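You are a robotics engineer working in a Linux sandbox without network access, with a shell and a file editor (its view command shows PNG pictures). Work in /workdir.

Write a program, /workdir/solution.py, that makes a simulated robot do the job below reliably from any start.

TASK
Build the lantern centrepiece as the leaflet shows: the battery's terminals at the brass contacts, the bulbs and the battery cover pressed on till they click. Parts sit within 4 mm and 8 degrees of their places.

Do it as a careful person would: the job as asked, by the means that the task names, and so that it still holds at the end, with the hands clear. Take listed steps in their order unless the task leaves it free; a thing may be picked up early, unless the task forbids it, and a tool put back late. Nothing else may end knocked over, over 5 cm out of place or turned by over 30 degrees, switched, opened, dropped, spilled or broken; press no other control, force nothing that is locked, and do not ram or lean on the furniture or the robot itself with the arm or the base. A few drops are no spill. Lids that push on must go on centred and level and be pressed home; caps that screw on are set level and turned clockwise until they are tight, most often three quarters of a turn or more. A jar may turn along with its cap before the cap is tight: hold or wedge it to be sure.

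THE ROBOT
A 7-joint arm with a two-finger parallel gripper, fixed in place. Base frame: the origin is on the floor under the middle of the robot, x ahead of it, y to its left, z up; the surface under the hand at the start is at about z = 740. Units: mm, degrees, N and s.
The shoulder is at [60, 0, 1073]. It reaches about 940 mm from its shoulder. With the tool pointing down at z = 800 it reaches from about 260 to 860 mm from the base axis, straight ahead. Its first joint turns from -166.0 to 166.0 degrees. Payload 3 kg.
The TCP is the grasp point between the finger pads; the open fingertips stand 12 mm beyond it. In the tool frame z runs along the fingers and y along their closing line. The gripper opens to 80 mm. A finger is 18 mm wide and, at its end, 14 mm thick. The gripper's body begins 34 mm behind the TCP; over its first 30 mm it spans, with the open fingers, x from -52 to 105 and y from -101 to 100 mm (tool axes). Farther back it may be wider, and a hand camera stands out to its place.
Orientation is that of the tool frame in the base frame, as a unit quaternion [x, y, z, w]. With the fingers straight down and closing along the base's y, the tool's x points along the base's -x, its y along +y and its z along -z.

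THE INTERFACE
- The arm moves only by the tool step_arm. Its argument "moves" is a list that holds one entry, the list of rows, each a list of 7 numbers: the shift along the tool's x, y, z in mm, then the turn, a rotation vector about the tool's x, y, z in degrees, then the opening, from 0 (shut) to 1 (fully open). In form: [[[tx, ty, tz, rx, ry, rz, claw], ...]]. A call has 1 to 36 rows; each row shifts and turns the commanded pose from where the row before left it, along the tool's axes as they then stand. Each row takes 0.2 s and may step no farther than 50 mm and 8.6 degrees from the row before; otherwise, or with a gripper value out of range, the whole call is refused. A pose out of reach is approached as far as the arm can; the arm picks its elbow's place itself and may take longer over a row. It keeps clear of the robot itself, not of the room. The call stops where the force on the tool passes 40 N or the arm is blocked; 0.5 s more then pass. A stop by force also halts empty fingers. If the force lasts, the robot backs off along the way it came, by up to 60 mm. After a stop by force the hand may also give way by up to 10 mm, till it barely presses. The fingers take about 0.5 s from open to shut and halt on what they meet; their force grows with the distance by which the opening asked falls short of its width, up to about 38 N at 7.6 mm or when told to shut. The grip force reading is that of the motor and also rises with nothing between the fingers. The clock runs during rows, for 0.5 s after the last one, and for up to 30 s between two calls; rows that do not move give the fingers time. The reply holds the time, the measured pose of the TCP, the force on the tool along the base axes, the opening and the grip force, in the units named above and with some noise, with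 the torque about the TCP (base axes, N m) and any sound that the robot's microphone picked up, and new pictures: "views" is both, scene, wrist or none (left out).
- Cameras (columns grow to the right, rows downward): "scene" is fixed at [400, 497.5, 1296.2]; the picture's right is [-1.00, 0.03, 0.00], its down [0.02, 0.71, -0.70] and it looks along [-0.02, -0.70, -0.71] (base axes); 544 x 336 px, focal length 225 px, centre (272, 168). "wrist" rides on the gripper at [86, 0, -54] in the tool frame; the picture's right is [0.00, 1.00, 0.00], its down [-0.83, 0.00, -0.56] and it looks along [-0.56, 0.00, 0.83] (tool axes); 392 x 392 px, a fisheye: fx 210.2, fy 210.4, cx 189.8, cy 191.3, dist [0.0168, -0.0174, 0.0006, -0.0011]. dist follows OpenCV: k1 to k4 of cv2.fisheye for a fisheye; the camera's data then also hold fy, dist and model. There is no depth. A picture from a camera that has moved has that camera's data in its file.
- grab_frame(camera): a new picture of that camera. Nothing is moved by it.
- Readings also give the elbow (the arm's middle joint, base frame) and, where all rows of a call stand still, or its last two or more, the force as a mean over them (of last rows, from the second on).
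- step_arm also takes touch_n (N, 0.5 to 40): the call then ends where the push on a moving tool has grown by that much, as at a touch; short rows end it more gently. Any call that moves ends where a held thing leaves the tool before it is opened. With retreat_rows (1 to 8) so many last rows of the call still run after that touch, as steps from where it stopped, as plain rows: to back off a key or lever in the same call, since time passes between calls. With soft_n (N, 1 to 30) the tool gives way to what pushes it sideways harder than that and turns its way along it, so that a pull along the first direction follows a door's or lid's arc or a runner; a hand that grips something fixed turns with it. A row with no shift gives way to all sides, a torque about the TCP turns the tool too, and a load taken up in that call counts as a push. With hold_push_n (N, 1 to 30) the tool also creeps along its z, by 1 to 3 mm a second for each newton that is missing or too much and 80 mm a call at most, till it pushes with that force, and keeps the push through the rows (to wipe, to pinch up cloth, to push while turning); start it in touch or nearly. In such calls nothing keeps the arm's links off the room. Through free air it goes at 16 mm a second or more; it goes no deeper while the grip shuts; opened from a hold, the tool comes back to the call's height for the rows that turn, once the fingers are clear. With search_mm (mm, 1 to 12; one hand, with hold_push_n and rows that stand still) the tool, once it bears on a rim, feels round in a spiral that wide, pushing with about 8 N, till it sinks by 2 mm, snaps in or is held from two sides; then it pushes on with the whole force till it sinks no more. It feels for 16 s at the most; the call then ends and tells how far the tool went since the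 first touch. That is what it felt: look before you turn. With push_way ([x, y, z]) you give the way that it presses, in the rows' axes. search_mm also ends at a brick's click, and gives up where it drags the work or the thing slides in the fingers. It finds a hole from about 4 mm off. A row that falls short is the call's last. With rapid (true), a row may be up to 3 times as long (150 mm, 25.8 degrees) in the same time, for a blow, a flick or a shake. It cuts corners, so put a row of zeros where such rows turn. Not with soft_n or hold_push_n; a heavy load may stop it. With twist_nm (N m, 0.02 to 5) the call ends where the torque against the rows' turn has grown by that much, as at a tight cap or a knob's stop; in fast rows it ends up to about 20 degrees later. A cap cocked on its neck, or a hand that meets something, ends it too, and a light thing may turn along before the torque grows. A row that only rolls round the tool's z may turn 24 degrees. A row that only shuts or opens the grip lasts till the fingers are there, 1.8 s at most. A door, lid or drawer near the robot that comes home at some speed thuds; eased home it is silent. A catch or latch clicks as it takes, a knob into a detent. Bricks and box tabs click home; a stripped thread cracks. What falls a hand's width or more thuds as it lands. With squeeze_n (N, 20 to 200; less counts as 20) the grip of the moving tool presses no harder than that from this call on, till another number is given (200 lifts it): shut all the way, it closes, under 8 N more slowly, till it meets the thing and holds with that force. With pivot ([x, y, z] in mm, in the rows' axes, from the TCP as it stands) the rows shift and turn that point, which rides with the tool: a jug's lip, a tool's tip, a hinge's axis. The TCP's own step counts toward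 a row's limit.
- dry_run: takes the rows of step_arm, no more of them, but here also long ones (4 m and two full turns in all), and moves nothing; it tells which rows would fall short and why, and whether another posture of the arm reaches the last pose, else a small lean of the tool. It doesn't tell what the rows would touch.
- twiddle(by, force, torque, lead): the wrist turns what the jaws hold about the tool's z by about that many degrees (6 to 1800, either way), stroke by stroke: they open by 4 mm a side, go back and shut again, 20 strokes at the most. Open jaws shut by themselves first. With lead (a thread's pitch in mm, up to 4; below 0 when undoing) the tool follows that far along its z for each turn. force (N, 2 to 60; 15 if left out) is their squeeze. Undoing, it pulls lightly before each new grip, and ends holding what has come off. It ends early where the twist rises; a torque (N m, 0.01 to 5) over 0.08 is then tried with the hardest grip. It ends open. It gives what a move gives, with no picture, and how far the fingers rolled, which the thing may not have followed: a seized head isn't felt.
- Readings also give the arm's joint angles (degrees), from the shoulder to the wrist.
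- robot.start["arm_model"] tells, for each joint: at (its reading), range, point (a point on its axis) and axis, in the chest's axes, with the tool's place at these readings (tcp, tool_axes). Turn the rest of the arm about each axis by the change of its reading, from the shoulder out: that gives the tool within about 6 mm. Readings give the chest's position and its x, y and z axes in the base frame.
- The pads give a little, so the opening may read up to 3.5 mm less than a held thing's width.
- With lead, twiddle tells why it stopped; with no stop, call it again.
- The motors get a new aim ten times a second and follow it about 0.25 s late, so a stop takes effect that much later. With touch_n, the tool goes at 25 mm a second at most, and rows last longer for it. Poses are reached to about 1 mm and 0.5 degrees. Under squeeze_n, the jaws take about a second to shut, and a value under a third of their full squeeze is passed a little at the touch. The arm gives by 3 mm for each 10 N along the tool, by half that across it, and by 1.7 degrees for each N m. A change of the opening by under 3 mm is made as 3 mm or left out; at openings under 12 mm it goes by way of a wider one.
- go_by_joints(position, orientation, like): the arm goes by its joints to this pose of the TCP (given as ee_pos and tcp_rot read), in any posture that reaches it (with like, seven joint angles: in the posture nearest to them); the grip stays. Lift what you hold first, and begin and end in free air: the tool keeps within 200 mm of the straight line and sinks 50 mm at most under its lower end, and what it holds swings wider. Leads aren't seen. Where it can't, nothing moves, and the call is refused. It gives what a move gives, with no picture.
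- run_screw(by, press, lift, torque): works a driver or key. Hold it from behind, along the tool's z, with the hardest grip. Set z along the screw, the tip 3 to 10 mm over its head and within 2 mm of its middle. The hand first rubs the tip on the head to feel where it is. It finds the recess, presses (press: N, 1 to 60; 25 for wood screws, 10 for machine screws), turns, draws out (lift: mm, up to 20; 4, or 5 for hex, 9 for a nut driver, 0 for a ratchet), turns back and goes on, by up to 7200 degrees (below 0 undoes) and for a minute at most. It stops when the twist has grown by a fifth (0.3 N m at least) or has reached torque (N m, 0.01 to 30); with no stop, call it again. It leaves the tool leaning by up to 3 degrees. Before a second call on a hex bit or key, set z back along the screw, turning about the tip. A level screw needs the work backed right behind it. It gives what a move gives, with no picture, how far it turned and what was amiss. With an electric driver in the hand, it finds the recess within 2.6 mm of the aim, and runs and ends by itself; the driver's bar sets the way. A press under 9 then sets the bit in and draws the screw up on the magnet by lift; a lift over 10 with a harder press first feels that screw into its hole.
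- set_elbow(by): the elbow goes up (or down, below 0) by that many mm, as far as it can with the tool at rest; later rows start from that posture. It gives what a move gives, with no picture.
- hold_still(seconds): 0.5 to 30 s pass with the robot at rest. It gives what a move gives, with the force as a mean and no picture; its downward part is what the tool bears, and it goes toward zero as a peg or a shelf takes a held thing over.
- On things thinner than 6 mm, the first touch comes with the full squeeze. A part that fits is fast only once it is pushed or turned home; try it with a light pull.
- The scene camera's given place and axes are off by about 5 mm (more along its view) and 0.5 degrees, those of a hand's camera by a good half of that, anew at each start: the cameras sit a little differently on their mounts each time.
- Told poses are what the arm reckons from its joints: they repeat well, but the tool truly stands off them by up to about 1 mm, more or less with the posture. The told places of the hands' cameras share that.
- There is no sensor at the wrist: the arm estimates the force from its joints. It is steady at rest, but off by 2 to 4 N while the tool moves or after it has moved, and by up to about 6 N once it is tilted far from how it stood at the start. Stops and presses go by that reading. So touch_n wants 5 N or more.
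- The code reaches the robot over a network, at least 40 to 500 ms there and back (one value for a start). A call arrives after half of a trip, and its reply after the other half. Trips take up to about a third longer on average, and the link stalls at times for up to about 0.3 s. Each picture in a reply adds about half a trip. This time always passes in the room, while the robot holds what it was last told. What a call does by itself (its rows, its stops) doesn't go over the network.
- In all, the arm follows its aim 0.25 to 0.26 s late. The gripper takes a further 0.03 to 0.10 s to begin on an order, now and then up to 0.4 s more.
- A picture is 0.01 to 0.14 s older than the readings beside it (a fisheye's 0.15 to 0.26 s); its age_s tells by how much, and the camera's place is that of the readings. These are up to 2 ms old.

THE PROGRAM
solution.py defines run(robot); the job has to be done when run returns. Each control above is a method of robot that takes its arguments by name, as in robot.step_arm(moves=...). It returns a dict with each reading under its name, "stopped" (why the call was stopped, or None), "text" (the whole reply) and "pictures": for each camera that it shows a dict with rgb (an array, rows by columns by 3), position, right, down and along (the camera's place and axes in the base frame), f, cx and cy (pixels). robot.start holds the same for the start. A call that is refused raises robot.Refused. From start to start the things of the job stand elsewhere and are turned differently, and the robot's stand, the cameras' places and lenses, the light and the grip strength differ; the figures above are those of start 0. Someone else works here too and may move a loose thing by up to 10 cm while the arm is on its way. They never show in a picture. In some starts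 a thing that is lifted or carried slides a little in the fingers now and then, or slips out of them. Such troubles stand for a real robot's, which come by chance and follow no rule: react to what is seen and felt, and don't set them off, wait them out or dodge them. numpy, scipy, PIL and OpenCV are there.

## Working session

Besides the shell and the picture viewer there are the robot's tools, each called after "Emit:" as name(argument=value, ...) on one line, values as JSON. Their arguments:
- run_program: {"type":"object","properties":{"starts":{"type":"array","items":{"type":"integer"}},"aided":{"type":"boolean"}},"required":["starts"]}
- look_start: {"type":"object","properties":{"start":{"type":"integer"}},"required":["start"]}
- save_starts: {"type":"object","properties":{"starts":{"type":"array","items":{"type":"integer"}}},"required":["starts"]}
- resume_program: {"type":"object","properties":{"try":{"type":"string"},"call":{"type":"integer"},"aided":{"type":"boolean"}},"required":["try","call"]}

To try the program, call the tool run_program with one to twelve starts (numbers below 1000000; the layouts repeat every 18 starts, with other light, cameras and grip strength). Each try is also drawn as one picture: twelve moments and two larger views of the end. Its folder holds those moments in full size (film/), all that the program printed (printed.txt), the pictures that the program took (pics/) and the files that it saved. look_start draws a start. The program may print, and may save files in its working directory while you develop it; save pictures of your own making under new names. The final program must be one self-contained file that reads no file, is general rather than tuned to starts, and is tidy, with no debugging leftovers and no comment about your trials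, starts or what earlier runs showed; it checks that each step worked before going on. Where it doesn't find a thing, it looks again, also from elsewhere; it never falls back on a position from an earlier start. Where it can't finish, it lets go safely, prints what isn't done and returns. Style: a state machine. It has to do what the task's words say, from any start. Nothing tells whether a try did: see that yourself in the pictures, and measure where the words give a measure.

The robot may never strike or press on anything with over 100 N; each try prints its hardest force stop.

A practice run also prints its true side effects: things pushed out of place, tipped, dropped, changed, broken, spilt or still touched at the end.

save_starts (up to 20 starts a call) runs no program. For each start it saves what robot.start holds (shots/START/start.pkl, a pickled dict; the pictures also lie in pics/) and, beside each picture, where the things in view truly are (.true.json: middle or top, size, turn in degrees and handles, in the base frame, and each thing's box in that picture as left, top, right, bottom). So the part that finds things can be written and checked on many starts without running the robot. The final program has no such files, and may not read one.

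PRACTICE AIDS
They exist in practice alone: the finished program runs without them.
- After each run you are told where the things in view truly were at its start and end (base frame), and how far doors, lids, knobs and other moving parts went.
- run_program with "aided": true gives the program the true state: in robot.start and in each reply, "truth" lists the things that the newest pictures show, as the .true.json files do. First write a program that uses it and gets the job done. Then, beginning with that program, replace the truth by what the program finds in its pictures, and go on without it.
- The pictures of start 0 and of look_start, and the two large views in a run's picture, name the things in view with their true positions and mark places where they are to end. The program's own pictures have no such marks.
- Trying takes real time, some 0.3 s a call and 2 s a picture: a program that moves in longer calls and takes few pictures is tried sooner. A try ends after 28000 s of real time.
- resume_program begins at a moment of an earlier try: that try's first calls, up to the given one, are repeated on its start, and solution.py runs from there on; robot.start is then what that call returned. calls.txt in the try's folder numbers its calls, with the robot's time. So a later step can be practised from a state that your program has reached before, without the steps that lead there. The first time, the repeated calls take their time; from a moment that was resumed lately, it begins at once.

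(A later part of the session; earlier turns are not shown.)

```bash
cd /workdir && cat src/d_arm.py src/e_plan.py
```

```text
# ---------------------------------------------------------------- the arm

class Trouble(Exception):
    """A move did not go as planned."""


class Kinematics:
    """The arm's joints and the tool's pose, for many poses at once."""

    def __init__(self, start):
        model = start["arm_model"]
        chest = shift(*start["chest position"])
        chest[:3, :3] = np.transpose(start["chest axes"])
        self.rest = np.array(model["at"])
        self.low, self.high = np.transpose(model["range"])
        self.points = apply(chest, model["point"])
        self.axes = unit(np.array(model["axis"]) @ chest[:3, :3].T)
        tool = shift(*model["tcp"])
        tool[:3, :3] = Rotation.from_matrix(np.transpose(model["tool_axes"])).as_matrix()
        self.tool = chest @ tool
        self.shoulder = self.points[0]

    def forward(self, joints):
        """The tool's poses, and a point on each joint's axis and that axis."""
        chain, points, axes = np.tile(np.eye(4), (len(joints), 1, 1)), [], []
        for point, axis, change in zip(self.points, self.axes, np.radians(joints - self.rest).T):
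            points.append(chain[:, :3, :3] @ point + chain[:, :3, 3])
            axes.append(chain[:, :3, :3] @ axis)
            cross = np.cross(np.eye(3), axis)
            change = change[:, None, None]
            chain[:, :3, :3] = chain[:, :3, :3] @ (
                np.eye(3) + np.sin(change) * cross + (1 - np.cos(change)) * (cross @ cross))
            chain[:, :3, 3] = points[-1] - chain[:, :3, :3] @ point
        return chain @ self.tool, np.stack(points, 1), np.stack(axes, 1)

    def inverse(self, tools, like=None):
        """Joints for these poses with the elbow up, and which of the poses they reach with room to spare."""
        if like is None:
            bearing = heading((tools[:, :3, 3] - self.shoulder).T)
            joints = np.tile([0, 25, 0, 115, 0, 40, 0.0], (len(tools), 1))
            joints[:, 0] = bearing
            joints[:, 6] = (bearing + 90 - heading(tools[:, :3, 1].T) + 225) % 360 - 225
        else:
            joints = np.broadcast_to(like, (len(tools), 7)).astype(float)
        for round_ in range(40):
            reached, points, axes = self.forward(joints)
            spin = Rotation.from_matrix(tools[:, :3, :3] @ reached[:, :3, :3].transpose(0, 2, 1)).as_rotvec()
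            error = np.hstack([(tools - reached)[:, :3, 3] / 300, spin])[..., None]
            slopes = np.dstack([np.cross(axes, reached[:, None, :3, 3] - points) / 300, axes])
            ease = 0.5 * (np.maximum(self.low + 20 - joints, 0) - np.maximum(joints - self.high + 20, 0))
            ease[:, 2] -= 0.15 * joints[:, 2]
            ease = np.radians(ease)[..., None] * (round_ < 30)
            across = slopes.transpose(0, 2, 1)
            step = (ease + slopes @ np.linalg.solve(across @ slopes + 1e-3 * np.eye(6), error - across @ ease))[..., 0]
            step *= 0.3 / np.maximum(abs(step).max(1, keepdims=True), 0.3)
            joints = np.clip(joints + np.degrees(step), self.low + 6, self.high - 6)
        return joints, (norm(error[..., 0], axis=1) < 0.002) & (joints[:, 3] > 33)

    def around_shoulder(self, bearing, radius, z):
        return shift(*self.shoulder[:2], z) @ turn(z=bearing) @ shift(radius)

    def polar(self, point):
        offset = (point[:2] - self.shoulder[:2])
        return heading(offset), norm(offset)


class Arm:
    """The robot's controls in terms of poses."""

    def __init__(self, robot):
        self.robot = robot
        self.opening, self.clicks = 1.0, 0
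        self.read(robot.start)

    def read(self, reply):
        self.pose = shift(*reply["ee_pos"])
        self.pose[:3, :3] = Rotation.from_quat(reply["tcp_rot"]).as_matrix()
        self.joints, self.gap = np.array(reply["joint angles"]), reply["finger_gap"]
        self.force = np.array(reply["wrist_force"])
        self.stopped = reply.get("stopped")
        sounds = [line for line in reply.get("text", "").splitlines() if line.startswith("heard")]
        self.clicks += any("snap" in line or "click" in line for line in sounds)

    def step(self, rows, **options):
        rows = [[float(value) for value in row] + [self.opening] for row in rows]
        for first in range(0, len(rows), 36):
            self.read(self.robot.step_arm(moves=[rows[first:first + 36]], views="none", **options))
            if self.stopped:
                break

    def slide(self, goal, pace=25, **options):
        """Moves the tool straight to the goal, by `pace` mm a row; tells whether nothing stopped it."""
        way = goal[:3, 3] - self.pose[:3, 3]
        spin = difference(np.eye(4), inv(self.pose) @ goal)[3:]
        count = max(1, int(np.ceil(max(norm(way) / pace, norm(spin) / 6))))
        self.step([[*(way @ (self.pose @ turn(*spin * k / count))[:3, :3] / count), *spin / count]
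                   for k in range(count)], **options)
        return not self.stopped

    def sink(self, by):
        """Lowers the commanded pose, however far the tool has given way from it."""
        self.step([[*-by / 2 * self.pose[2, :3], 0, 0, 0]] * 2)

    def swing(self, goal, joints):
        """Goes to the goal by the joints, into this posture; tells whether the robot took the order."""
        try:
            self.read(self.robot.go_by_joints(position=goal[:3, 3].tolist(), like=joints.tolist(),
                                              orientation=Rotation.from_matrix(goal[:3, :3]).as_quat().tolist()))
        except self.robot.Refused:
            return False
        return True

    def jaws(self, gap, **options):
        self.opening = float(np.clip(gap / 80, 0, 1))
        self.step(np.zeros((2, 6)), **options)

    def picture(self):
        self.read(self.robot.hold_still(seconds=0.5))
        return self.robot.grab_frame(camera="wrist")["pictures"]["wrist"]


# ---------------------------------------------------------------- grips and free space

GATE = 112
TIP_ROOM = 1.8
TIP_CORNERS = np.array(box((-9, 9), (0,), (-6, 12)), float)


def tip_depth(tool, up=UP):
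    """How far the fingertips reach below the TCP."""
    return -(TIP_CORNERS @ tool[:3, :3].T @ up).min()


@dataclass
class Grip:
    """The tool's pose in a thing's frame, the width held, and how much it is disliked for taking and for fitting.

    The hand may come down `askew` by some degrees; closing, it turns the thing into the grip.
    With `set_down`, the thing is to be let go on the table with the hand at that tilt.
    A `snug` grip leaves the fingers little play, so the hand goes its last way along them.
    """
    pose: np.ndarray
    width: float
    cost: float
    fitting_cost: float = 0.0
    askew: float = 0.0
    set_down: float = None
    snug: bool = False

    @property
    def opening(self):
        return self.width + 7 if self.snug else open_gap(self.width)

    def on(self, thing):
        return nudged(thing.pose, np.r_[0, 0, 0, 0, 0, self.askew], thing.centre) @ self.pose


def box_grips(floor, sides):
    """Grips on a flat thing from above, with the fingertips `floor` over its underside."""
    for (yaw, width, cost), half_turn, tilt in product(sides, (0, 180), (0, -10, 10, -20, 20, -30, 30, 40)):
        tool = hand(yaw + half_turn, tilt)
        yield Grip(shift(z=floor + tip_depth(tool)) @ tool, width, cost + abs(tilt) / 5)


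def tipping_grips(thing, floor):
    """Grips on a battery or cover that is not level and face up; tilting the hand then tips it toward that."""
    widths, steepest = ((59.5, 57.5, 17), 78) if thing.kind == "cover" else ((47, 26, 16), 50)
    face = thing.pose[:3, 2]
    for axis, half_turn, tilt in product(range(3), (90, -90), (-28, -22, -10, 0, 20, 40)):
        slope, yaw = abs(thing.pose[2, axis]), heading(thing.pose[:3, axis]) + half_turn
        to_camera = hand(yaw)[:3, 0]
        righting = (heading([face[2], face @ to_camera]) + 140) % 360 - 140 if axis < 2 else 0
        off_centre = 18 if thing.kind == "cover" and righting > 60 else 0
        tool = shift(*thing.centre + off_centre * to_camera) @ hand(yaw, tilt)
        tool[2, 3] = max(tool[2, 3], floor + TIP_ROOM + tip_depth(tool))
        set_down = np.clip(tilt + righting, -28, steepest)
        cost = abs(tilt + righting - set_down) / 3 + abs(tilt) / 10 + 30 * slope + (0, 4, 60)[axis]
        if slope < 0.5:
            yield Grip(inv(thing.pose) @ tool, widths[axis], cost, np.inf, set_down=set_down)


def round_grips(thing, floor):
    """Grips across the axis of a stem, bulb or lantern, standing or lying."""
    stem, bulb = thing.kind in HEAD_TOP, thing.kind == "bulb"
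    width = 27 if stem else 15.5 if bulb else 51

    def at_height(tool):
        return shift(z=HEAD_TOP[thing.kind] - 5 if stem else 1.8 + tip_depth(tool) if bulb else 23.5) @ tool

    def fitting_cost(tilt):
        """A raised camera does not see a stem's shank, and a hand from below cannot fit anything."""
        return np.inf if abs(tilt) > 95 else 10 if stem and tilt > 20 else 0

    if thing.pose[2, 2] > 0.8:
        for yaw, tilt in product(range(0, 360, 15), (0, 12, -12, 22, -22, 32, -32, 42, -42, 47, 52, -52)):
            tool = at_height(hand(yaw, tilt))
            yield Grip(tool, width, abs(tilt) / 6, fitting_cost(tilt))
            if abs(tilt) > 40 and not bulb:
                yield Grip(tool @ shift(z=-6), width, 8 + abs(tilt) / 6, np.inf)
        return
    upward = heading(thing.pose[2, :3])
    for half_turn, tilt in product((0, 180), (-45, -38, -53, -62, -75, -90, -110, -125, 60, 68, 78, 90, 110, 135)):
        tool = thing.pose @ at_height(hand(upward + half_turn, tilt))
        if tool[2, 2] < -0.4:
            tool[2, 3] = max(tool[2, 3], floor + TIP_ROOM + tip_depth(tool))
            cost = abs(tilt + 45) / 6 if tilt < 0 else tilt / 12
            yield Grip(inv(thing.pose) @ tool, width, cost, fitting_cost(tilt))
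            for askew in (-25, 25) * bulb:
                yield Grip(inv(thing.pose) @ tool, width, cost + 20, np.inf, askew)
    if bulb:
        for half_turn, tilt in product((90, -90), (0, -15, -28, 15, 30, 45)):
            tool = shift(*thing.centre) @ hand(heading(thing.pose[:3, 2]) + half_turn, tilt)
            tool[2, 3] = floor + TIP_ROOM + tip_depth(tool)
            yield Grip(inv(thing.pose) @ tool, 28, 6 + abs(tilt) / 10, np.inf)


def reaching_grips(thing, floor):
    """Grips on a far lantern with one finger behind it and one before it, as deep as the table allows."""
    for aside, side, lean in product(range(-21, 22, 3), (-1, 1), range(30, 38)):
        tool = shift(*thing.centre) @ hand(heading(thing.centre) + aside + 90 * side) @ turn(x=side * lean)
        short = (floor + TIP_ROOM - lowest(tool[None], finger_boxes(50, 56))[0]) / -tool[2, 2]
        yield Grip(inv(thing.pose) @ tool @ shift(z=-short), 50, 4 * short - 30, np.inf, snug=True)


def grips(thing, floor):
    if thing.kind in LANTERNS and norm(thing.centre[:2]) > 850:
        return [*round_grips(thing, floor), *reaching_grips(thing, floor)]
    if thing.kind not in ANGULAR:
        return list(round_grips(thing, floor))
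    if thing.pose[2, 2] < 0.985:
        return list(tipping_grips(thing, floor))
    if thing.kind == "battery":
        return list(box_grips(5, [(0, 26, 0), (90, 47, 3)]))
    return list(box_grips(8.3, [(0, 13.5, 0), (90, 31.5, 3)]))


@lru_cache(maxsize=None)
def skin(kind):
    """Points spread over the surface of a kind."""
    spacing = {"leaflet": 14, "foot": 9, "holder": 9}.get(kind, 5)
    points = []
    for piece in SHAPES[kind]:
        for triangle in piece.corners[ConvexHull(piece.corners).simplices]:
            count = int(1.5 * np.ptp(triangle, axis=0).max() / spacing) + 1
            points += [np.array([i, j, count - i - j]) / count @ triangle
                       for i in range(count + 1) for j in range(count + 1 - i)]
    points = np.array(points)
    points = points[np.argsort(-norm(points - MIDDLE[kind], axis=1))]
    return points[np.unique((points / spacing).round(), axis=0, return_index=True)[1]]


def cloud(things):
    return np.vstack([np.zeros((0, 3))] + [apply(thing.pose, skin(thing.kind)) for thing in things])


# Boxes in the tool's frame, as ranges of x, y and z: body, connector, camera and its stalk.
BODY = np.array([[(-32, 32), (-103, 103), (-100, -34)], [(-54, -30), (-45, 45), (-105, -47)],
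                 [(72, 106), (-20, 20), (-80, -47)], [(30, 95), (-20, 20), (-105, -62)]], float)
# The same with no allowance for its rounded edges, for grips that can be had no other way.
LEAN_BODY = BODY + [5, -5]


def finger_boxes(least, most):
    """The room that the fingers take while their gap goes from `most` to `least`."""
    return np.array([[(-9, 9), sorted([side * (least / 2 + inner), side * (most / 2 + outer)]), z]
                     for side in (-1, 1) for inner, outer, z in ((0, 14.5, (-8, 12)), (5, 28, (-34, -7)))], float)


def held_box(held):
    points = apply(held.pose, skin(held.kind))
    return np.stack([points.min(0), points.max(0)], 1)[None]


def box_clearance(tools, boxes, points):
    """For each pose of the tool, the least distance (up to 60) from its boxes to the points."""
    least = np.full(len(tools), 60.0)
    middles, halves = boxes.mean(2), np.ptp(boxes, axis=2) / 2
    bound = (norm(middles, axis=1) + norm(halves, axis=1)).max() + 60
    for k, tool in enumerate(tools):
        offsets = points - tool[:3, 3]
        local = offsets[np.einsum("ij,ij->i", offsets, offsets) < bound ** 2] @ tool[:3, :3]
        if len(local):
            outside = np.maximum(abs(local[:, None] - middles) - halves, 0)
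            least[k] = min(60, np.sqrt(np.einsum("ijk,ijk->ij", outside, outside).min()))
    return least


def lowest(tools, boxes):
    """The height of the boxes' lowest corner for each pose of the tool."""
    corners = np.vstack([box(*ranges) for ranges in boxes])
    return (tools[:, 2, :3] @ corners.T).min(1) + tools[:, 2, 3]


@dataclass
class Stance:
    """A pose of the tool, the arm's joints for it, and how much it is disliked."""
    tool: np.ndarray
    joints: np.ndarray
    cost: float


class Space:
    """Where the arm can be among the things on the table; poses near the `shunned` ones are disliked."""

    def __init__(self, kinematics, table, things, shunned):
        self.kinematics, self.table, self.things, self.shunned = kinematics, table, things, shunned

    def arm_clearance(self, joints, points):
        """How far the wrist and the forearm stay from the points, the table and the robot's own column."""
        tools, joint_points, _ = self.kinematics.forward(joints)
        elbow, wrist = joint_points[:, 3], joint_points[:, 5]
        balls = np.stack([tools[:, :3, 3] - behind * tools[:, :3, 2] for behind in (124, 166, 207, 248)]
                         + [wrist + share * (elbow - wrist) for share in (0, 0.2, 0.4)], 1)
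        radii = np.array([50, 56, 56, 52, 85, 80, 70])
        least = np.minimum(balls[..., 2] - self.table, norm((balls - self.kinematics.shoulder)[..., :2], axis=2) - 65)
        least[:, 5:] = balls[:, 5:, 2] - self.table
        if len(points):
            least = np.minimum(least, KDTree(points).query(balls, distance_upper_bound=160)[0])
        return (least - radii).min(1)

    def stances(self, tools, width, touched, rise=GATE, body=BODY):
        """For each pose, a Stance if the hand can come down to it and work on `touched` there, else None."""
        tools = np.array(tools)
        joints, good = self.kinematics.inverse(tools)
        good[good] = self.kinematics.inverse(shift(z=rise) @ tools[good], joints[good])[1] if good.any() else []
        room = np.where(good, lowest(tools, body) - self.table, -1)
        everything, others = cloud(self.things), cloud([t for t in self.things if t not in touched])
        fingers = finger_boxes(width, open_gap(width))
        if good.any():
            room[good] = np.minimum(room[good], self.arm_clearance(joints[good], everything))
        for z in (0, 25, 55):
            for boxes, points in ((fingers, others), (body, everything)):
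                good = room > 3
                room[good] = np.minimum(room[good], box_clearance(shift(z=z) @ tools[good], boxes, points))
        to_limit = np.minimum(joints - self.kinematics.low, self.kinematics.high - joints).min(1)
        costs = (np.maximum(18 - room, 0) ** 2 / 12 + np.maximum(62 - joints[:, 3], 0) / 4
                 + np.maximum(25 - to_limit, 0) / 2 + abs(joints[:, 6] + 30) / 150 + abs(joints[:, 4]) / 60
                 + np.maximum(abs(joints[:, 2]) - 15, 0) / 4)
        for tool in self.shunned:
            offsets = inv(tool) @ tools
            costs += 10 * ((norm(offsets[:, :3, 3], axis=1) < 30) & (np.einsum("nii->n", offsets) > 3.75))
        return [Stance(*entry) if fits else None for fits, *entry in zip(room > 3, tools, joints, costs)]

    def route(self, start, start_joints, goal, gap, held):
        """Two poses over the start and the goal between which the arm swings clear of everything."""
        points = cloud(self.things)
        boxes = np.vstack([BODY, finger_boxes(gap, gap)] + ([held_box(held)] if held else []))
        ends, postures = np.array([start, goal.tool]), np.array([start_joints, goal.joints])
        inward = unit((self.kinematics.shoulder - ends[:, :3, 3]) * [1, 1, 0])
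        for level, drawn_in in product(ends[:, 2, 3].min() + np.arange(0, 300, 30), (0, 60, 130)):
            raised = ends.copy()
            raised[:, 2, 3] = np.maximum(raised[:, 2, 3], level)
            far = norm((ends[:, :3, 3] - self.kinematics.shoulder)[:, :2], axis=1) > 640
            raised[:, :3, 3] += drawn_in * inward * far[:, None]
            joints, good = self.kinematics.inverse(raised, postures)
            if not good.all():
                continue
            swing = np.linspace(*joints, 24)
            tools = self.kinematics.forward(swing)[0]
            ramps = np.vstack([np.linspace(end, top, 5)[1:] for end, top in zip(ends, raised)])
            room = np.minimum(box_clearance(tools, boxes, points), lowest(tools, boxes) - self.table - 25)
            if min(room.min(), self.arm_clearance(swing, points).min()) > 20:
                if not drawn_in or box_clearance(ramps, boxes, points).min() > 8:
                    return raised[0], swing, raised[1]
        raise Trouble("no free way for the arm")


def open_gap(width):
    return min(width + 19, 78)


def best(choices):
    return min(filter(None, choices), key=lambda choice: choice.cost, default=None)
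```

```bash
cd /workdir && cat src/f_map.py
```

```text
# ---------------------------------------------------------------- the map

@dataclass(eq=False)
class Slot:
    """A place in the centrepiece: `seat` is its pose on the foot, `entry` the depth of the fit."""
    kind: str
    seat: np.ndarray
    entry: float
    stem: "Slot" = None
    needs_click: bool = False
    part: Thing = None
    clicked: bool = False
    adopted: bool = False
    tries: int = 0
    presses: int = 0

    @property
    def turns(self):
        return {"battery": [0], "cover": [0, 180]}.get(self.kind, range(0, 360, 15))

    @property
    def round(self):
        return len(self.turns) > 2


def leaflet_slots():
    """The places in the order of the leaflet's steps; within a step the low outer ones come first."""
    row = [(0, "short stem", "white lantern"), (4, "short stem", "white lantern"),
           (1, "medium stem", "yellow lantern"), (3, "medium stem", "yellow lantern"),
           (2, "long stem", "red lantern")]
    stems = [Slot(kind, shift(*HOLES[hole], SOCKET_FLOOR), 20) for hole, kind, _ in row]
    tops = [stem.seat @ shift(z=HEAD_TOP[stem.kind]) for stem in stems]
    return [Slot("battery", shift(0, POCKET_Y, SOCKET_FLOOR), 20),
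            Slot("cover", shift(0, POCKET_Y, 25.3), 3, needs_click=True), *stems,
            *(Slot("bulb", top, PIN, stem, needs_click=True) for stem, top in zip(stems, tops)),
            *(Slot(kind, top, 29, stem) for stem, top, (_, _, kind) in zip(stems, tops, row))]


class Bench:
    """What stands where on the table, what is in the hand, and what has been fitted."""

    def __init__(self):
        self.table, self.white = TABLE, None
        self.foot, self.leaflet, self.loose, self.held = None, None, [], None
        self.slots = leaflet_slots()
        self.ground = np.zeros((0, 2))

    def fitted(self):
        return [slot.part for slot in self.slots if slot.part]

    def things(self, *but):
        everything = [self.foot, self.leaflet, *self.loose, *self.fitted()]
        return [thing for thing in everything if thing and thing not in but]

    def unaccounted(self):
        """How many of each kind are neither on the table, in the hand nor fitted."""
        expected = Counter([slot.kind for slot in self.slots if not slot.part] + ["holder"])
        return expected - Counter(thing.kind for thing in self.loose + [self.held] if thing)

    def missing_parts(self):
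        return self.unaccounted() - Counter(["holder"])

    def adopt(self):
        """Counts a loose part that lies in its place as fitted, and gives that slot; else None.

        A cover that has not clicked is better taken off and set on anew.
        """
        for slot, thing in product(self.slots, self.loose):
            if thing.kind != slot.kind or slot.part or slot.adopted or slot.kind == "cover" and not slot.clicked:
                continue
            seated = Thing(slot.kind, self.seat(slot))
            if alike(thing, seated, 15) and norm((thing.centre - seated.centre)[:2]) < 5:
                self.loose.remove(thing)
                slot.part, slot.adopted, slot.presses = seated, True, 0
                return slot
        return None

    def seat(self, slot):
        return self.foot.pose @ slot.seat

    def right_at(self, slot):
        """The things that the fingers come close to when they work at this slot."""
        if slot.stem:
            return [other.part for other in self.slots if slot.stem in (other, other.stem)]
        return [self.foot] + self.fitted()[:2]

    def overview(self, view):
        return Overview(view, self.white, self.table, self.foot)

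    def move_foot(self, pose):
        change = slid(self.foot.pose, pose) @ inv(self.foot.pose)
        for thing in [self.foot, *self.fitted()]:
            thing.pose = change @ thing.pose

    def follow_foot(self, views):
        """Corrects the foot's place by these pictures; tells whether it may still be near there."""
        others = self.things(self.foot)
        views = [view for view in views
                 if edges_in_sight(self.foot, view, others + [view.held] * bool(view.held)) > 40]
        if not views:
            return True
        riders = [slot.part for slot in self.slots[1:] if slot.part and not slot.stem]
        pose, shares = locate(self.foot, views, (0.5, 0.5, 0.6, 0, 0, 0.15), others, (3, 2, 1.5), riders=riders)
        if shares.mean() < 0.7:
            pushed = locate(self.foot, views, (8, 8, 0.3, 0, 0, 3), others, (12, 8, 5, 3, 2, 1.5), riders=riders)
            if pushed[1].mean() > shares.mean() + 0.12:
                pose, shares = pushed
        if shares.mean() > 0.35:
            self.move_foot(pose)
        return shares.mean() > 0.35

    def found_again(self, thing, overview, enough=0.25):
        """The pose of a loose thing in a close picture, or None if it is not near its old place."""
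        found = []
        for x, y in ((0, 0), (6, 0), (-6, 0), (0, 6), (0, -6)):
            guess = Thing(thing.kind, shift(x, y) @ thing.pose)
            pose, shares = locate(guess, [overview.view], (3, 3, 0.7, 0, 0, 8), self.things(thing), (6, 4, 2.5, 1.5))
            found.append((shares[0], pose))
            if shares[0] > 0.65:
                break
        share, pose = max(found, key=lambda entry: entry[0])
        if share > enough and share * overview.likeness(Thing(thing.kind, pose), overview.shown) > 0.08:
            return pose
        return None

    def take_stock(self, views):
        """Brings the map up to date with these pictures."""
        overviews = [self.overview(view) for view in views]
        if not self.follow_foot([overview.view for overview in overviews if overview.sees(self.foot)][:4]):
            for foot in find_things(overviews, [self.leaflet] * bool(self.leaflet), ["foot"]):
                self.move_foot(foot.pose)
        for thing in list(self.loose):
            others = self.things(thing)
            seen = [overview for overview in overviews if overview.sees(thing, others)]
            if len(seen) > 1 and trust(thing, seen, others) < 0.7 * TRUSTED:
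                self.loose.remove(thing)
        if self.unaccounted():
            self.loose += find_things(overviews, self.things(), self.unaccounted())
        ground = np.vstack([self.ground, cloud(self.things())[:, :2]])
        self.ground = ground[ConvexHull(ground).vertices]

    def target(self, slot, views):
        """The slot's seat, measured on its stem if it has one; None if that stem is not there."""
        if not slot.stem:
            return self.seat(slot)
        stem = slot.stem.part
        pose, shares = locate(stem, views, (0.8, 0.8, 0.5, 0.5, 0.5, 0), self.things(stem), pivot=stem.pose[:3, 3])
        return pose @ shift(z=HEAD_TOP[stem.kind]) if shares.max() > 0.2 else None

    def standing_proud(self, slot, views):
        """How far the slot's part stands over its seat, or None if the pictures do not show it there."""
        seat, others = self.seat(slot), self.things(slot.part)
        found = []
        for z in (0, 4, 8):
            pose, shares = locate(Thing(slot.kind, shift(z=z) @ seat), views, (1, 1, 1.5, 0, 0, 0.5), others)
            found.append((shares.max() - 0.015 * z, pose[2, 3] - seat[2, 3]))
        share, height = max(found)
        return height if share > 0.33 else None


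# ---------------------------------------------------------------- planning

DETOUR = 14


@dataclass
class Plan:
    """How to take a part, and whether it is to be put aside rather than fitted."""
    part: Thing
    grip: Grip
    stance: Stance
    cost: float
    aside: bool = False


class Planner:
    """Chooses parts, grips and stances."""

    def __init__(self, kinematics, bench):
        self.kinematics, self.bench, self.shunned = kinematics, bench, []

    def space(self, *but):
        return Space(self.kinematics, self.bench.table, self.bench.things(*but), self.shunned)

    def placings(self, held, width, poses, touched, but=()):
        """Stances that bring the held thing into each of these poses."""
        return self.space(*but).stances([pose @ inv(held.pose) for pose in poses], width, touched, GATE - 25)

    def release_height(self, tool):
        """How far over this pose the tool must stop to keep its fingertips off the foot."""
        return max(0, self.bench.foot.pose[2, 3] + FOOT_TOP + TIP_ROOM + tip_depth(tool) - tool[2, 3])

    def fitting_stance(self, slot, held, width, but=()):
        """The best way to hold this thing into its slot, or None."""
        seat = self.bench.seat(slot)
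        seat = shift(z=self.release_height(seat @ inv(held.pose))) @ seat
        poses = [seat @ turn(z=yaw) for yaw in slot.turns]
        return best(self.placings(held, width, poses, self.bench.right_at(slot), but))

    def pressing_stance(self, slot):
        """The best way to set the closed fingertips on top of the slot's part, or None."""
        under_top = slot.part.pose @ shift(z=extent(slot.part.shape)[1][2] - 5)
        leans = list(product(range(0, 360, 15), (0, 12, -12, 24, -24)))
        tools = [under_top @ hand(yaw, tilt) @ shift(z=-17) for yaw, tilt in leans]
        stances = self.space().stances(tools, 0, self.bench.right_at(slot) + [slot.part], 60)
        return best(stance and replace(stance, cost=stance.cost + abs(tilt))
                    for stance, (_, tilt) in zip(stances, leans))

    def ways_to_take(self, part, but=(), touched=()):
        floor = floor_under(part.centre, self.bench.foot)
        touched = [part, *touched] + ([self.bench.foot] if floor > self.bench.table + 1 else [])
        plans, options = [], grips(part, floor)
        for width in {grip.width for grip in options}:
            group = [grip for grip in options if grip.width == width]
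            stances = self.space(*but).stances([grip.on(part) for grip in group], width, touched,
                                               body=LEAN_BODY if group[0].snug else BODY)
            plans += [Plan(part, grip, stance, grip.cost + stance.cost)
                      for grip, stance in zip(group, stances) if stance]
        return sorted(plans, key=lambda plan: plan.cost)

    def direct_plan(self, slot, plans, but=()):
        """The cheapest of these plans by which their part also goes into the slot."""
        chosen, tried = None, set()
        for plan in plans:
            cost = plan.cost + plan.grip.fitting_cost
            key = tuple((plan.grip.pose[2] if slot.round else plan.grip.pose).round(2).flat)
            if cost < (chosen.cost if chosen else np.inf) and key not in tried:
                tried.add(key)
                held = Thing(slot.kind, inv(plan.grip.pose))
                stance = self.fitting_stance(slot, held, plan.grip.width, [plan.part, *but])
                chosen = best([chosen, stance and replace(plan, cost=cost + stance.cost)])
        return chosen

    def cheapest(self, slot, parts, but=()):
        """The best plan to fill the slot, straight away or by putting the part aside first."""
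        ways = [self.ways_to_take(part, but) for part in parts]
        direct = best(self.direct_plan(slot, plans, but) for plans in ways)
        if direct and (direct.cost < DETOUR or slot.tries > 2):
            return direct
        take = best(sum(ways, []))
        fit = best(self.ways_to_take(Thing(slot.kind, self.bench.seat(slot)), [*parts, *but], self.bench.right_at(slot)))
        return best([direct, take and fit and replace(take, cost=take.cost + DETOUR + fit.cost, aside=True)])

    def plan(self, slot, parts):
        """The next thing to take for this slot: a stray, one of the parts, or another that is in their way."""
        stray = best(sum((self.ways_to_take(thing) for thing in self.bench.loose if thing.stray), []))
        if stray:
            return replace(stray, aside=True)
        plan = self.cheapest(slot, parts)
        if plan and plan.cost < 3 * DETOUR:
            return plan
        movable = [thing for thing in self.bench.loose if thing.kind != "holder" and thing not in parts]
        ideal = self.cheapest(slot, parts, movable)
        if not ideal:
            return plan

        def distance(thing):
            return min(norm(thing.centre - spot) for spot in (ideal.part.centre, self.bench.seat(slot)[:3, 3]))

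        blockers = sorted((thing for thing in movable if distance(thing) < 330), key=distance, reverse=True)
        for thing in list(blockers):
            fewer = [other for other in blockers if other is not thing]
            trial = self.cheapest(slot, [ideal.part], fewer)
            if trial and trial.cost < ideal.cost + DETOUR:
                blockers = fewer
        take = best(sum(map(self.ways_to_take, blockers), []))
        return best([plan, take and replace(take, cost=take.cost + ideal.cost + DETOUR * len(blockers), aside=True)])

    def free_spots(self):
        """Places on the table that are easy to reach, the roomiest first."""
        sides = ConvexHull(self.bench.ground).equations
        spots = np.array([self.kinematics.around_shoulder(bearing, radius, self.bench.table)[:3, 3]
                          for bearing, radius in product(range(-90, 91, 4), range(380, 700, 25))])
        spots = spots[(spots[:, :2] @ sides[:, :2].T + sides[:, 2]).max(1) < -10]
        room = KDTree(cloud(self.bench.things())[:, :2]).query(spots[:, :2])[0]
        remote = abs(norm((spots - self.kinematics.shoulder)[:, :2], axis=1) - 500)
        return spots[np.argsort(remote / 6 - np.minimum(room, 130))]

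    def parking_stance(self, slot, width):
        """The best way to set the held thing down so that it is good to take again, or None."""
        held = self.bench.held
        to_hand = heading(-held.pose[2, :3])
        attitudes = [pose @ turn(z=0 if pose[2, 2] > 0.8 else heading(pose[2, :3]) - to_hand)
                     for pose, _ in resting_poses(held.kind)[:1 if held.kind in ANGULAR else None]]
        choices = []
        for spot, attitude in product(self.free_spots()[:30:3], attitudes[::-1 if held.kind == "bulb" else 1]):
            for stance in self.stances_to_set_down(spot, attitude, width)[:3]:
                plans = self.ways_to_take(Thing(held.kind, stance.tool @ held.pose))
                again = self.direct_plan(slot, plans) if held.kind == slot.kind else best(plans)
                choices.append(replace(stance, cost=stance.cost + (again.cost if again else 100)))
            if choices and best(choices).cost < 8 + len(choices):
                break
        return best(choices)

    def tipping_stance(self, tilt, width):
        """The best way to set the held thing down with the hand at this tilt, or None."""
        attitude = grounded(self.bench.held.kind, hand(0, tilt) @ self.bench.held.pose)
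        return best(sum((self.stances_to_set_down(spot, attitude, width) for spot in self.free_spots()[:15:3]), []))

    def stances_to_set_down(self, spot, attitude, width):
        """Stances that set the held thing on the spot in this attitude, turned any way; the best first."""
        poses = [shift(*spot) @ turn(z=yaw) @ attitude for yaw in range(0, 360, 30)]
        return sorted(filter(None, self.placings(self.bench.held, width, poses, ())), key=lambda stance: stance.cost)
```

```bash
cd /workdir && cat src/g_job.py
```

```text
# ---------------------------------------------------------------- the job

class State(Enum):
    SURVEY = auto()
    CALIBRATE = auto()
    CHOOSE = auto()
    SEARCH = auto()
    TRACK_DOWN = auto()
    APPROACH = auto()
    GRASP = auto()
    CARRY = auto()
    INSERT = auto()
    CHECK = auto()
    PRESS = auto()
    PUT_ASIDE = auto()
    RECOVER = auto()
    INSPECT = auto()
    GIVE_UP = auto()
    DONE = auto()


class Builder:
    """The state machine; each state is a method that returns the next state."""

    def __init__(self, robot):
        self.arm, self.kinematics, self.bench = Arm(robot), Kinematics(robot.start), Bench()
        self.planner = Planner(self.kinematics, self.bench)
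        self.optics, self.views = Optics(MOUNT), []
        self.slot = self.plan = self.stance = None
        self.as_grasped, self.held_width = None, 0.0
        self.suspect_spot, self.doubted = None, set()
        self.surveys = self.searches = self.troubles = 0

    def run(self):
        state = State.SURVEY
        while state is not State.DONE:
            try:
                state = getattr(self, state.name.lower())()
            except Trouble as trouble:
                print(f"{state.name.lower()}: {trouble}")
                self.troubles += 1
                state = State.RECOVER if self.troubles < 25 else State.GIVE_UP
        undone = [f"{slot.kind} not fitted" if not slot.part else f"no click from a {slot.kind}"
                  for slot in self.bench.slots if not slot.part or slot.needs_click and not slot.clicked]
        print("Not done: " + ", ".join(undone) if undone else "The centrepiece is built.")

    # ---- moving

    def check_hold(self):
        held = self.bench.held
        if held and self.arm.gap < self.held_width - max(4, 0.15 * self.held_width):
            self.bench.held = None
            raise Trouble(f"the {held.kind} is no longer between the fingers")

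    def feel(self, goal, pace, **options):
        """A straight move that may end at a touch; tells whether it went all the way."""
        free = self.arm.slide(goal, pace, **options)
        self.check_hold()
        return free

    def slide(self, goal, pace=25, **options):
        """A straight move through free air."""
        for _ in range(2):
            if not self.feel(goal, pace, **options):
                raise Trouble(f"the hand was stopped: {self.arm.stopped}")
            if norm(goal[:3, 3] - self.arm.pose[:3, 3]) < 4:
                return
        raise Trouble("the hand fell short of its aim")

    def rise(self, by, pace=25):
        self.slide(shift(z=by) @ self.arm.pose, pace)

    def travel(self, stance, above=0.0):
        """Takes the hand over everything to a point above the stance."""
        goal = replace(stance, tool=shift(z=above) @ stance.tool)
        first, swing, last = self.planner.space().route(
            self.arm.pose, self.arm.joints, goal, self.arm.gap, self.bench.held)
        if norm(first[:3, 3] - self.arm.pose[:3, 3]) > 5:
            self.slide(first, 35)
        stops = np.linspace(swing[0], swing[-1], int(abs(swing[-1] - swing[0])[:6].max() // 40) + 2)
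        for start, end in zip(stops, stops[1:]):
            tools = self.kinematics.forward(np.linspace(start, end, 5)[1:])[0]
            if not self.arm.swing(tools[-1], end):
                for tool in tools:
                    self.slide(tool)
            self.check_hold()
            if self.arm.stopped:
                raise Trouble(f"the arm was stopped: {self.arm.stopped}")
        if norm(last[:3, 3] - goal.tool[:3, 3]) > 1:
            self.slide(goal.tool, 30)

    def push(self, limit):
        """Pushes straight down until there is a click or the force is reached, then takes the load off."""
        clicks = self.arm.clicks
        for _ in range(16):
            if self.arm.clicks > clicks or self.arm.force[2] > limit:
                break
            self.arm.sink(1.2)
            if self.arm.stopped:
                break
        for _ in range(4):
            if self.arm.force[2] > 5:
                self.arm.sink(-0.28 * (self.arm.force[2] - 2))
        self.check_hold()

    def let_go(self):
        self.bench.held = None
        self.arm.jaws(self.plan.grip.opening)

    # ---- looking

    def look(self):
        picture = self.arm.picture()
        self.check_hold()
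        return View(picture, self.arm.gap, self.optics, self.bench.held)

    def views_from(self, tools):
        views = []
        for stance in filter(None, self.planner.space().stances(tools, 61, (), rise=0) if tools else ()):
            self.travel(stance)
            views.append(self.look())
        return views

    def lookout(self, bearing, radius, height, tilt):
        return self.kinematics.around_shoulder(bearing, radius, self.bench.table + height) @ hand(0, tilt)

    def views_around(self, spot):
        """Pictures of a spot and its surroundings from three places, other ones for each search."""
        bearing, radius = self.kinematics.polar(spot)
        radius = np.clip(radius - 20 - 50 * (self.searches % 2), 360, 690)
        aside = np.degrees((85 + 35 * (self.searches % 3)) / radius)
        return self.views_from([self.lookout(bearing + side * aside, radius + out, 235, 10 if radius < 600 else 0)
                                for side, out in ((-1, 0), (0, -45), (1, 0))])

    def sweep(self):
        """Pictures of the whole table: an inner ring, then an outer one wherever the table reaches that far."""
        offset, nearer = (0, 0.5, -0.3)[self.surveys % 3], 35 * (self.surveys % 2)
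        self.surveys += 1
        views = self.views_from([self.lookout(25 * (k + offset), 470 - nearer, 260, 10) for k in range(-3, 4)])
        if self.bench.white is None:
            self.bench.white = table_colour(views)
        inner = [self.bench.overview(view) for view in views]
        bearings = [bearing for bearing in 15 * (np.arange(6, -7, -1) + offset) if any(
            overview.shows_table_at(self.kinematics.around_shoulder(bearing, radius, 0)[:3, 3])
            for overview in inner for radius in (620, 690))]
        return views + self.views_from([self.lookout(bearing, 690 - nearer, 290, 0) for bearing in bearings])

    def doubt(self, thing):
        print(f"the {thing.kind} is not where it was seen")
        self.suspect_spot = thing.centre
        self.doubted.add(thing)
        return State.SEARCH

    def moved_neighbour(self, overview, spot):
        """A loose thing near the spot that the picture should show but does not, or None."""
        for thing in self.bench.loose:
            near = thing not in self.doubted and norm(thing.centre - spot) < 220
            if near and overview.sees(thing, self.bench.things(thing)):
                if self.bench.found_again(thing, overview) is None:
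                    return thing
        return None

    def settle(self, part, pose):
        """Takes over a newly measured place on the table; a standing round part keeps its old turn."""
        if part.kind not in ANGULAR and part.pose[2, 2] > 0.8:
            pose = shift(*(pose - part.pose)[:3, 3]) @ part.pose
        part.pose = slid(part.pose, pose)

    def measure_hold(self, view):
        """Finds how the held part sits in the fingers; tells whether it has slid there."""
        expected = Thing(self.bench.held.kind, self.as_grasped)
        pose, share = locate_in_hand(expected, view)
        lower = sagged_in_hand(expected, view, share)
        if lower is not None:
            print(f"the {expected.kind} has slid in the fingers")
            self.as_grasped = pose = lower
        self.bench.held, view.held = Thing(expected.kind, pose), Thing(expected.kind, view.tool @ pose)
        return lower is not None

    # ---- states

    def survey(self):
        """Looks over the table for the leaflet and the foot."""
        bench = self.bench
        if self.surveys > 2:
            return State.GIVE_UP
        self.arm.jaws(80)
        self.views = self.sweep()
        overviews = [bench.overview(view) for view in self.views]
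        bench.leaflet = bench.leaflet or find_leaflet(overviews)
        bench.foot = next(iter(find_things(overviews, bench.things(bench.foot), ["foot"])), None)
        return State.CALIBRATE if bench.foot else State.SURVEY

    def calibrate(self):
        """Looks at the foot from all sides to learn how the camera sits, then maps the parts."""
        bench = self.bench
        bearing, _ = self.kinematics.polar(bench.foot.centre)
        views = self.views_from([
            shift(*bench.foot.centre[:2], bench.table + height) @ turn(z=bearing + yaw) @ shift(out) @ hand(0, tilt)
            for yaw, tilt, out, height in ((-90, 20, 10, 170), (0, 0, 50, 180), (80, 20, 10, 170), (170, 0, 50, 180))])
        if len(views) < 2:
            return State.SURVEY
        mount, zoom, pose, share = calibrate(bench.foot, views)
        if share < 0.5:
            return State.SURVEY
        self.optics.mount, self.optics.zoom = mount, zoom * self.optics.zoom
        bench.foot.pose, bench.table = pose, pose[2, 3]
        bench.take_stock(views + self.views)
        if bench.unaccounted():
            bench.take_stock(self.views + self.sweep())
        return State.CHOOSE

    def choose(self):
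        """Takes up the next step of the leaflet."""
        self.slot = next((slot for slot in self.bench.slots if not slot.part), None)
        if not self.slot:
            return State.INSPECT
        parts = [thing for thing in self.bench.loose if thing.kind == self.slot.kind]
        self.slot.tries += 1
        if self.slot.tries > 14:
            return State.GIVE_UP
        self.plan = self.planner.plan(self.slot, parts) if parts else None
        return State.APPROACH if self.plan else State.SEARCH

    def search(self):
        """Looks again: around the spot where something has changed, and over the whole table if need be."""
        bench = self.bench
        self.searches += 1
        if self.searches > 30:
            return State.GIVE_UP
        self.views = []
        if self.suspect_spot is not None:
            self.views, self.suspect_spot = self.views_around(self.suspect_spot), None
            bench.take_stock(self.views)
        if not self.views or bench.missing_parts():
            self.views += self.sweep()
            bench.take_stock(self.views)
        if bench.held:
            return State.PUT_ASIDE if self.plan.aside else State.CARRY
        return State.TRACK_DOWN if bench.missing_parts() else State.CHOOSE

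    def track_down(self):
        """Looks closely at unexplained patches, for parts that have fallen on, into or against the foot."""
        bench = self.bench
        overviews = [bench.overview(view) for view in self.views]
        for kind in bench.missing_parts():
            for spot in islice(stray_spots(kind, overviews, bench.things()), 3):
                close = [bench.overview(view) for view in self.views_around(spot)]
                stray = find_stray(kind, spot, close, bench.things(), bench.foot)
                if stray:
                    bench.loose.append(stray)
                    break
        slot = bench.adopt()
        if not slot:
            return State.CHOOSE
        print(f"the {slot.kind} lies in its place")
        self.slot = slot
        return State.CHECK

    def approach(self):
        """Goes over the part and makes sure that it and its neighbours are still where they were."""
        bench, part, grip = self.bench, self.plan.part, self.plan.grip
        self.stance = self.plan.stance
        if self.arm.gap < 60:
            self.arm.jaws(70)
        self.travel(self.stance, GATE)
        high = bench.overview(self.look())
        pose = bench.found_again(part, high, 0.25 if part in self.doubted else 0.45)
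        moved = part if pose is None else self.moved_neighbour(high, part.centre)
        if not moved:
            self.settle(part, pose)
            self.arm.opening = grip.opening / 80
            self.slide(shift(z=38) @ grip.on(part))
            pose, shares = locate(part, [high.view, self.look()], (2, 2, 0.5, 0, 0, 4), bench.things(part))
            if shares[1] > max(0.2, 0.45 * shares[0]):
                self.settle(part, pose)
                return State.GRASP
            self.rise(GATE - 38)
        if moved in (None, part):
            self.planner.shunned.append(self.stance.tool)
        return self.doubt(moved or part)

    def grasp(self):
        """Closes the fingers on the part and lifts it."""
        part, grip = self.plan.part, self.plan.grip
        goal = grip.on(part)
        self.slide(goal @ shift(z=-16) if grip.snug else shift(z=4) @ goal, 5, touch_n=9)
        if not self.feel(goal, 2, touch_n=9):
            self.arm.sink(-1)
        self.arm.jaws(0, squeeze_n=20)
        if part.kind not in LANTERNS:
            self.arm.jaws(0, squeeze_n=200)
        if abs(self.arm.gap - grip.width) > 3.5:
            raise Trouble(f"the fingers did not close on the {part.kind}")
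        along = (inv(self.arm.pose) @ goal)[:3, 3]
        self.as_grasped, self.held_width = shift(along[0], 0, along[2]) @ inv(grip.pose), self.arm.gap
        self.bench.held = Thing(part.kind, self.as_grasped)
        self.bench.loose.remove(part)
        self.doubted.clear()
        self.rise(15, 8)
        self.rise(GATE - 15)
        self.measure_hold(self.look())
        return State.PUT_ASIDE if self.plan.aside else State.CARRY

    def carry(self):
        """Brings the part over its slot and looks whether anything has moved meanwhile."""
        bench = self.bench
        self.stance = self.planner.fitting_stance(self.slot, bench.held, self.held_width)
        if not self.stance:
            return State.PUT_ASIDE
        self.travel(self.stance, self.slot.entry + 45)
        self.views = [self.look()]
        if self.measure_hold(self.views[0]):
            return State.CARRY
        if not bench.follow_foot(self.views) and bench.foot not in self.doubted:
            return self.doubt(bench.foot)
        moved = self.moved_neighbour(bench.overview(self.views[0]), self.stance.tool[:3, 3])
        return self.doubt(moved) if moved else State.INSERT

    def aim(self):
        """The tool's pose, near the chosen stance, in which the held part sits in its slot."""
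        target, held = self.bench.target(self.slot, self.views), self.bench.held
        if target is None:
            raise Trouble(f"the {self.slot.stem.kind} is not seen in its hole")
        spin = heading((inv(target) @ self.stance.tool @ held.pose)[:3, 0])
        return target @ turn(z=spin if self.slot.round else 180 * round(spin / 180)) @ inv(held.pose)

    def insert(self):
        """Lowers the part into its slot, feeling around if it meets a rim, and presses it till it clicks."""
        slot = self.slot
        self.slide(shift(z=slot.entry + 12) @ self.aim(), 12)
        self.views.append(self.look())
        if self.measure_hold(self.views[-1]):
            self.rise(33)
            return State.CARRY
        if not self.bench.follow_foot(self.views[-1:]) and self.bench.foot not in self.doubted:
            self.rise(33)
            return self.doubt(self.bench.foot)
        goal = self.aim()
        stop = self.planner.release_height(goal)
        sideways = turn(z=heading(goal[:3, 1]))[:2, :2]
        for offset in [(0, 0), (0, 1.5), (0, -1.5), (1.3, 0), (-1.3, 0), (0, 3), (0, -3),
                       *product((1.5, -1.5), (1.8, -1.8))]:
            if self.try_to_seat(shift(*sideways @ offset) @ goal, stop):
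                self.let_go()
                slot.part = Thing(slot.kind, self.bench.seat(slot))
                self.rise(40, 10)
                return State.CHECK
        print(f"the {slot.kind} does not go in")
        self.planner.shunned.append(self.stance.tool)
        self.rise(slot.entry + 45)
        return State.PUT_ASIDE

    def try_to_seat(self, goal, stop):
        """Goes straight down toward the goal, to `stop` mm over it at most; tells whether the part is in."""
        slot, clicks = self.slot, self.arm.clicks
        for height in (5, 2.5, 1.5):
            self.feel(shift(z=slot.entry + height) @ goal, 4)
        for _ in range(2):
            self.feel(shift(z=stop or -4) @ goal, 1.5, touch_n=12 if slot.kind in HEAD_TOP else 7)
            short = self.arm.pose[2, 3] - goal[2, 3] - stop
            if slot.needs_click or not 2.5 < short < slot.entry - stop - 3:
                break
        if slot.needs_click and short < 5 and self.arm.clicks == clicks:
            self.push(28)
        slot.clicked, slot.presses = self.arm.clicks > clicks, 0
        if slot.kind == "cover":
            return slot.clicked
        return short < max(0.4 * (slot.entry - stop), 5 * slot.needs_click)

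    def check(self):
        """Looks whether the part sits right down in its slot."""
        bench, slot = self.bench, self.slot
        view = self.look()
        self.rise(45)
        bench.follow_foot([view])
        proud = bench.standing_proud(slot, [view])
        if proud is None:
            proud = bench.standing_proud(slot, self.views_around(bench.seat(slot)[:3, 3]))
        if proud is None:
            part, slot.part = slot.part, None
            return self.doubt(part)
        if (not slot.clicked if slot.needs_click else proud > 3.5) and slot.presses < 3:
            return State.PRESS
        print(f"{slot.kind} fitted")
        return State.CHOOSE

    def press(self):
        """Presses the part home with the closed fingertips."""
        slot, clicks = self.slot, self.arm.clicks
        print(f"pressing the {slot.kind} home")
        slot.presses += 1
        self.stance = self.planner.pressing_stance(slot)
        if not self.stance:
            return State.CHOOSE
        self.arm.jaws(0)
        self.travel(self.stance, 60)
        self.slide(shift(z=14) @ self.stance.tool)
        self.feel(shift(z=-4) @ self.stance.tool, 1.5, touch_n=7)
        if self.arm.clicks == clicks:
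            self.push(24 + 4 * slot.presses if slot.needs_click else 10)
        slot.clicked |= self.arm.clicks > clicks
        self.rise(30, 10)
        self.arm.jaws(60)
        return State.CHECK

    def put_aside(self):
        """Sets the held part down on a free spot, from where it can be taken better."""
        bench, tilt = self.bench, self.plan.grip.set_down
        self.plan.aside = True
        if tilt is None:
            self.stance = self.planner.parking_stance(self.slot, self.held_width)
        else:
            self.stance = self.planner.tipping_stance(tilt, self.held_width)
        if not self.stance:
            return State.GIVE_UP
        self.travel(self.stance, GATE - 25)
        view = self.look()
        if self.measure_hold(view):
            return State.PUT_ASIDE
        moved = self.moved_neighbour(bench.overview(view), self.stance.tool[:3, 3])
        if moved:
            return self.doubt(moved)
        part = Thing(bench.held.kind, self.stance.tool @ bench.held.pose)
        self.slide(shift(z=14) @ self.stance.tool)
        self.feel(shift(z=-3) @ self.stance.tool, 1, touch_n=6)
        self.let_go()
        self.rise(40, 10)
        self.rise(GATE - 40)
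        print(f"{part.kind} put aside")
        if tilt is not None or self.plan.part.stray:
            self.suspect_spot = part.centre
            return State.SEARCH
        bench.loose.append(part)
        return State.CHOOSE

    def get_clear(self):
        if not self.bench.held:
            self.arm.jaws(max(self.arm.gap, self.plan.grip.opening if self.plan else 80))
        self.arm.slide(shift(z=max(self.bench.table + 190 - self.arm.pose[2, 3], 20)) @ self.arm.pose, 15)

    def recover(self):
        """Gets the hand clear after a mishap, so as to look at what has changed."""
        self.suspect_spot = self.arm.pose[:3, 3]
        if self.stance:
            self.planner.shunned.append(self.stance.tool)
        self.get_clear()
        return State.SEARCH if self.slot else State.SURVEY

    def inspect(self):
        """A last look at the lanterns and the cover, with the hand clear."""
        bench = self.bench
        self.arm.jaws(80)
        views = self.views_around(bench.foot.centre)
        bench.follow_foot(views)
        for slot in bench.slots:
            if slot.kind in LANTERNS + ("cover",) and slot.tries < 4:
                in_sight = [view for view in views if edges_in_sight(slot.part, view, bench.things(slot.part)) > 25]
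                if in_sight and bench.standing_proud(slot, in_sight) is None:
                    part, slot.part = slot.part, None
                    return self.doubt(part)
        return State.DONE

    def give_up(self):
        """Sets down whatever is still held and takes the hand away."""
        if self.bench.held:
            try:
                self.put_aside()
            except Trouble as trouble:
                print(f"give_up: {trouble}")
        if self.bench.held:
            self.arm.slide(shift(z=self.bench.table - self.arm.pose[2, 3]) @ self.arm.pose, 4, touch_n=6)
            self.let_go()
        self.get_clear()
        return State.DONE


def run(robot):
    Builder(robot).run()
```

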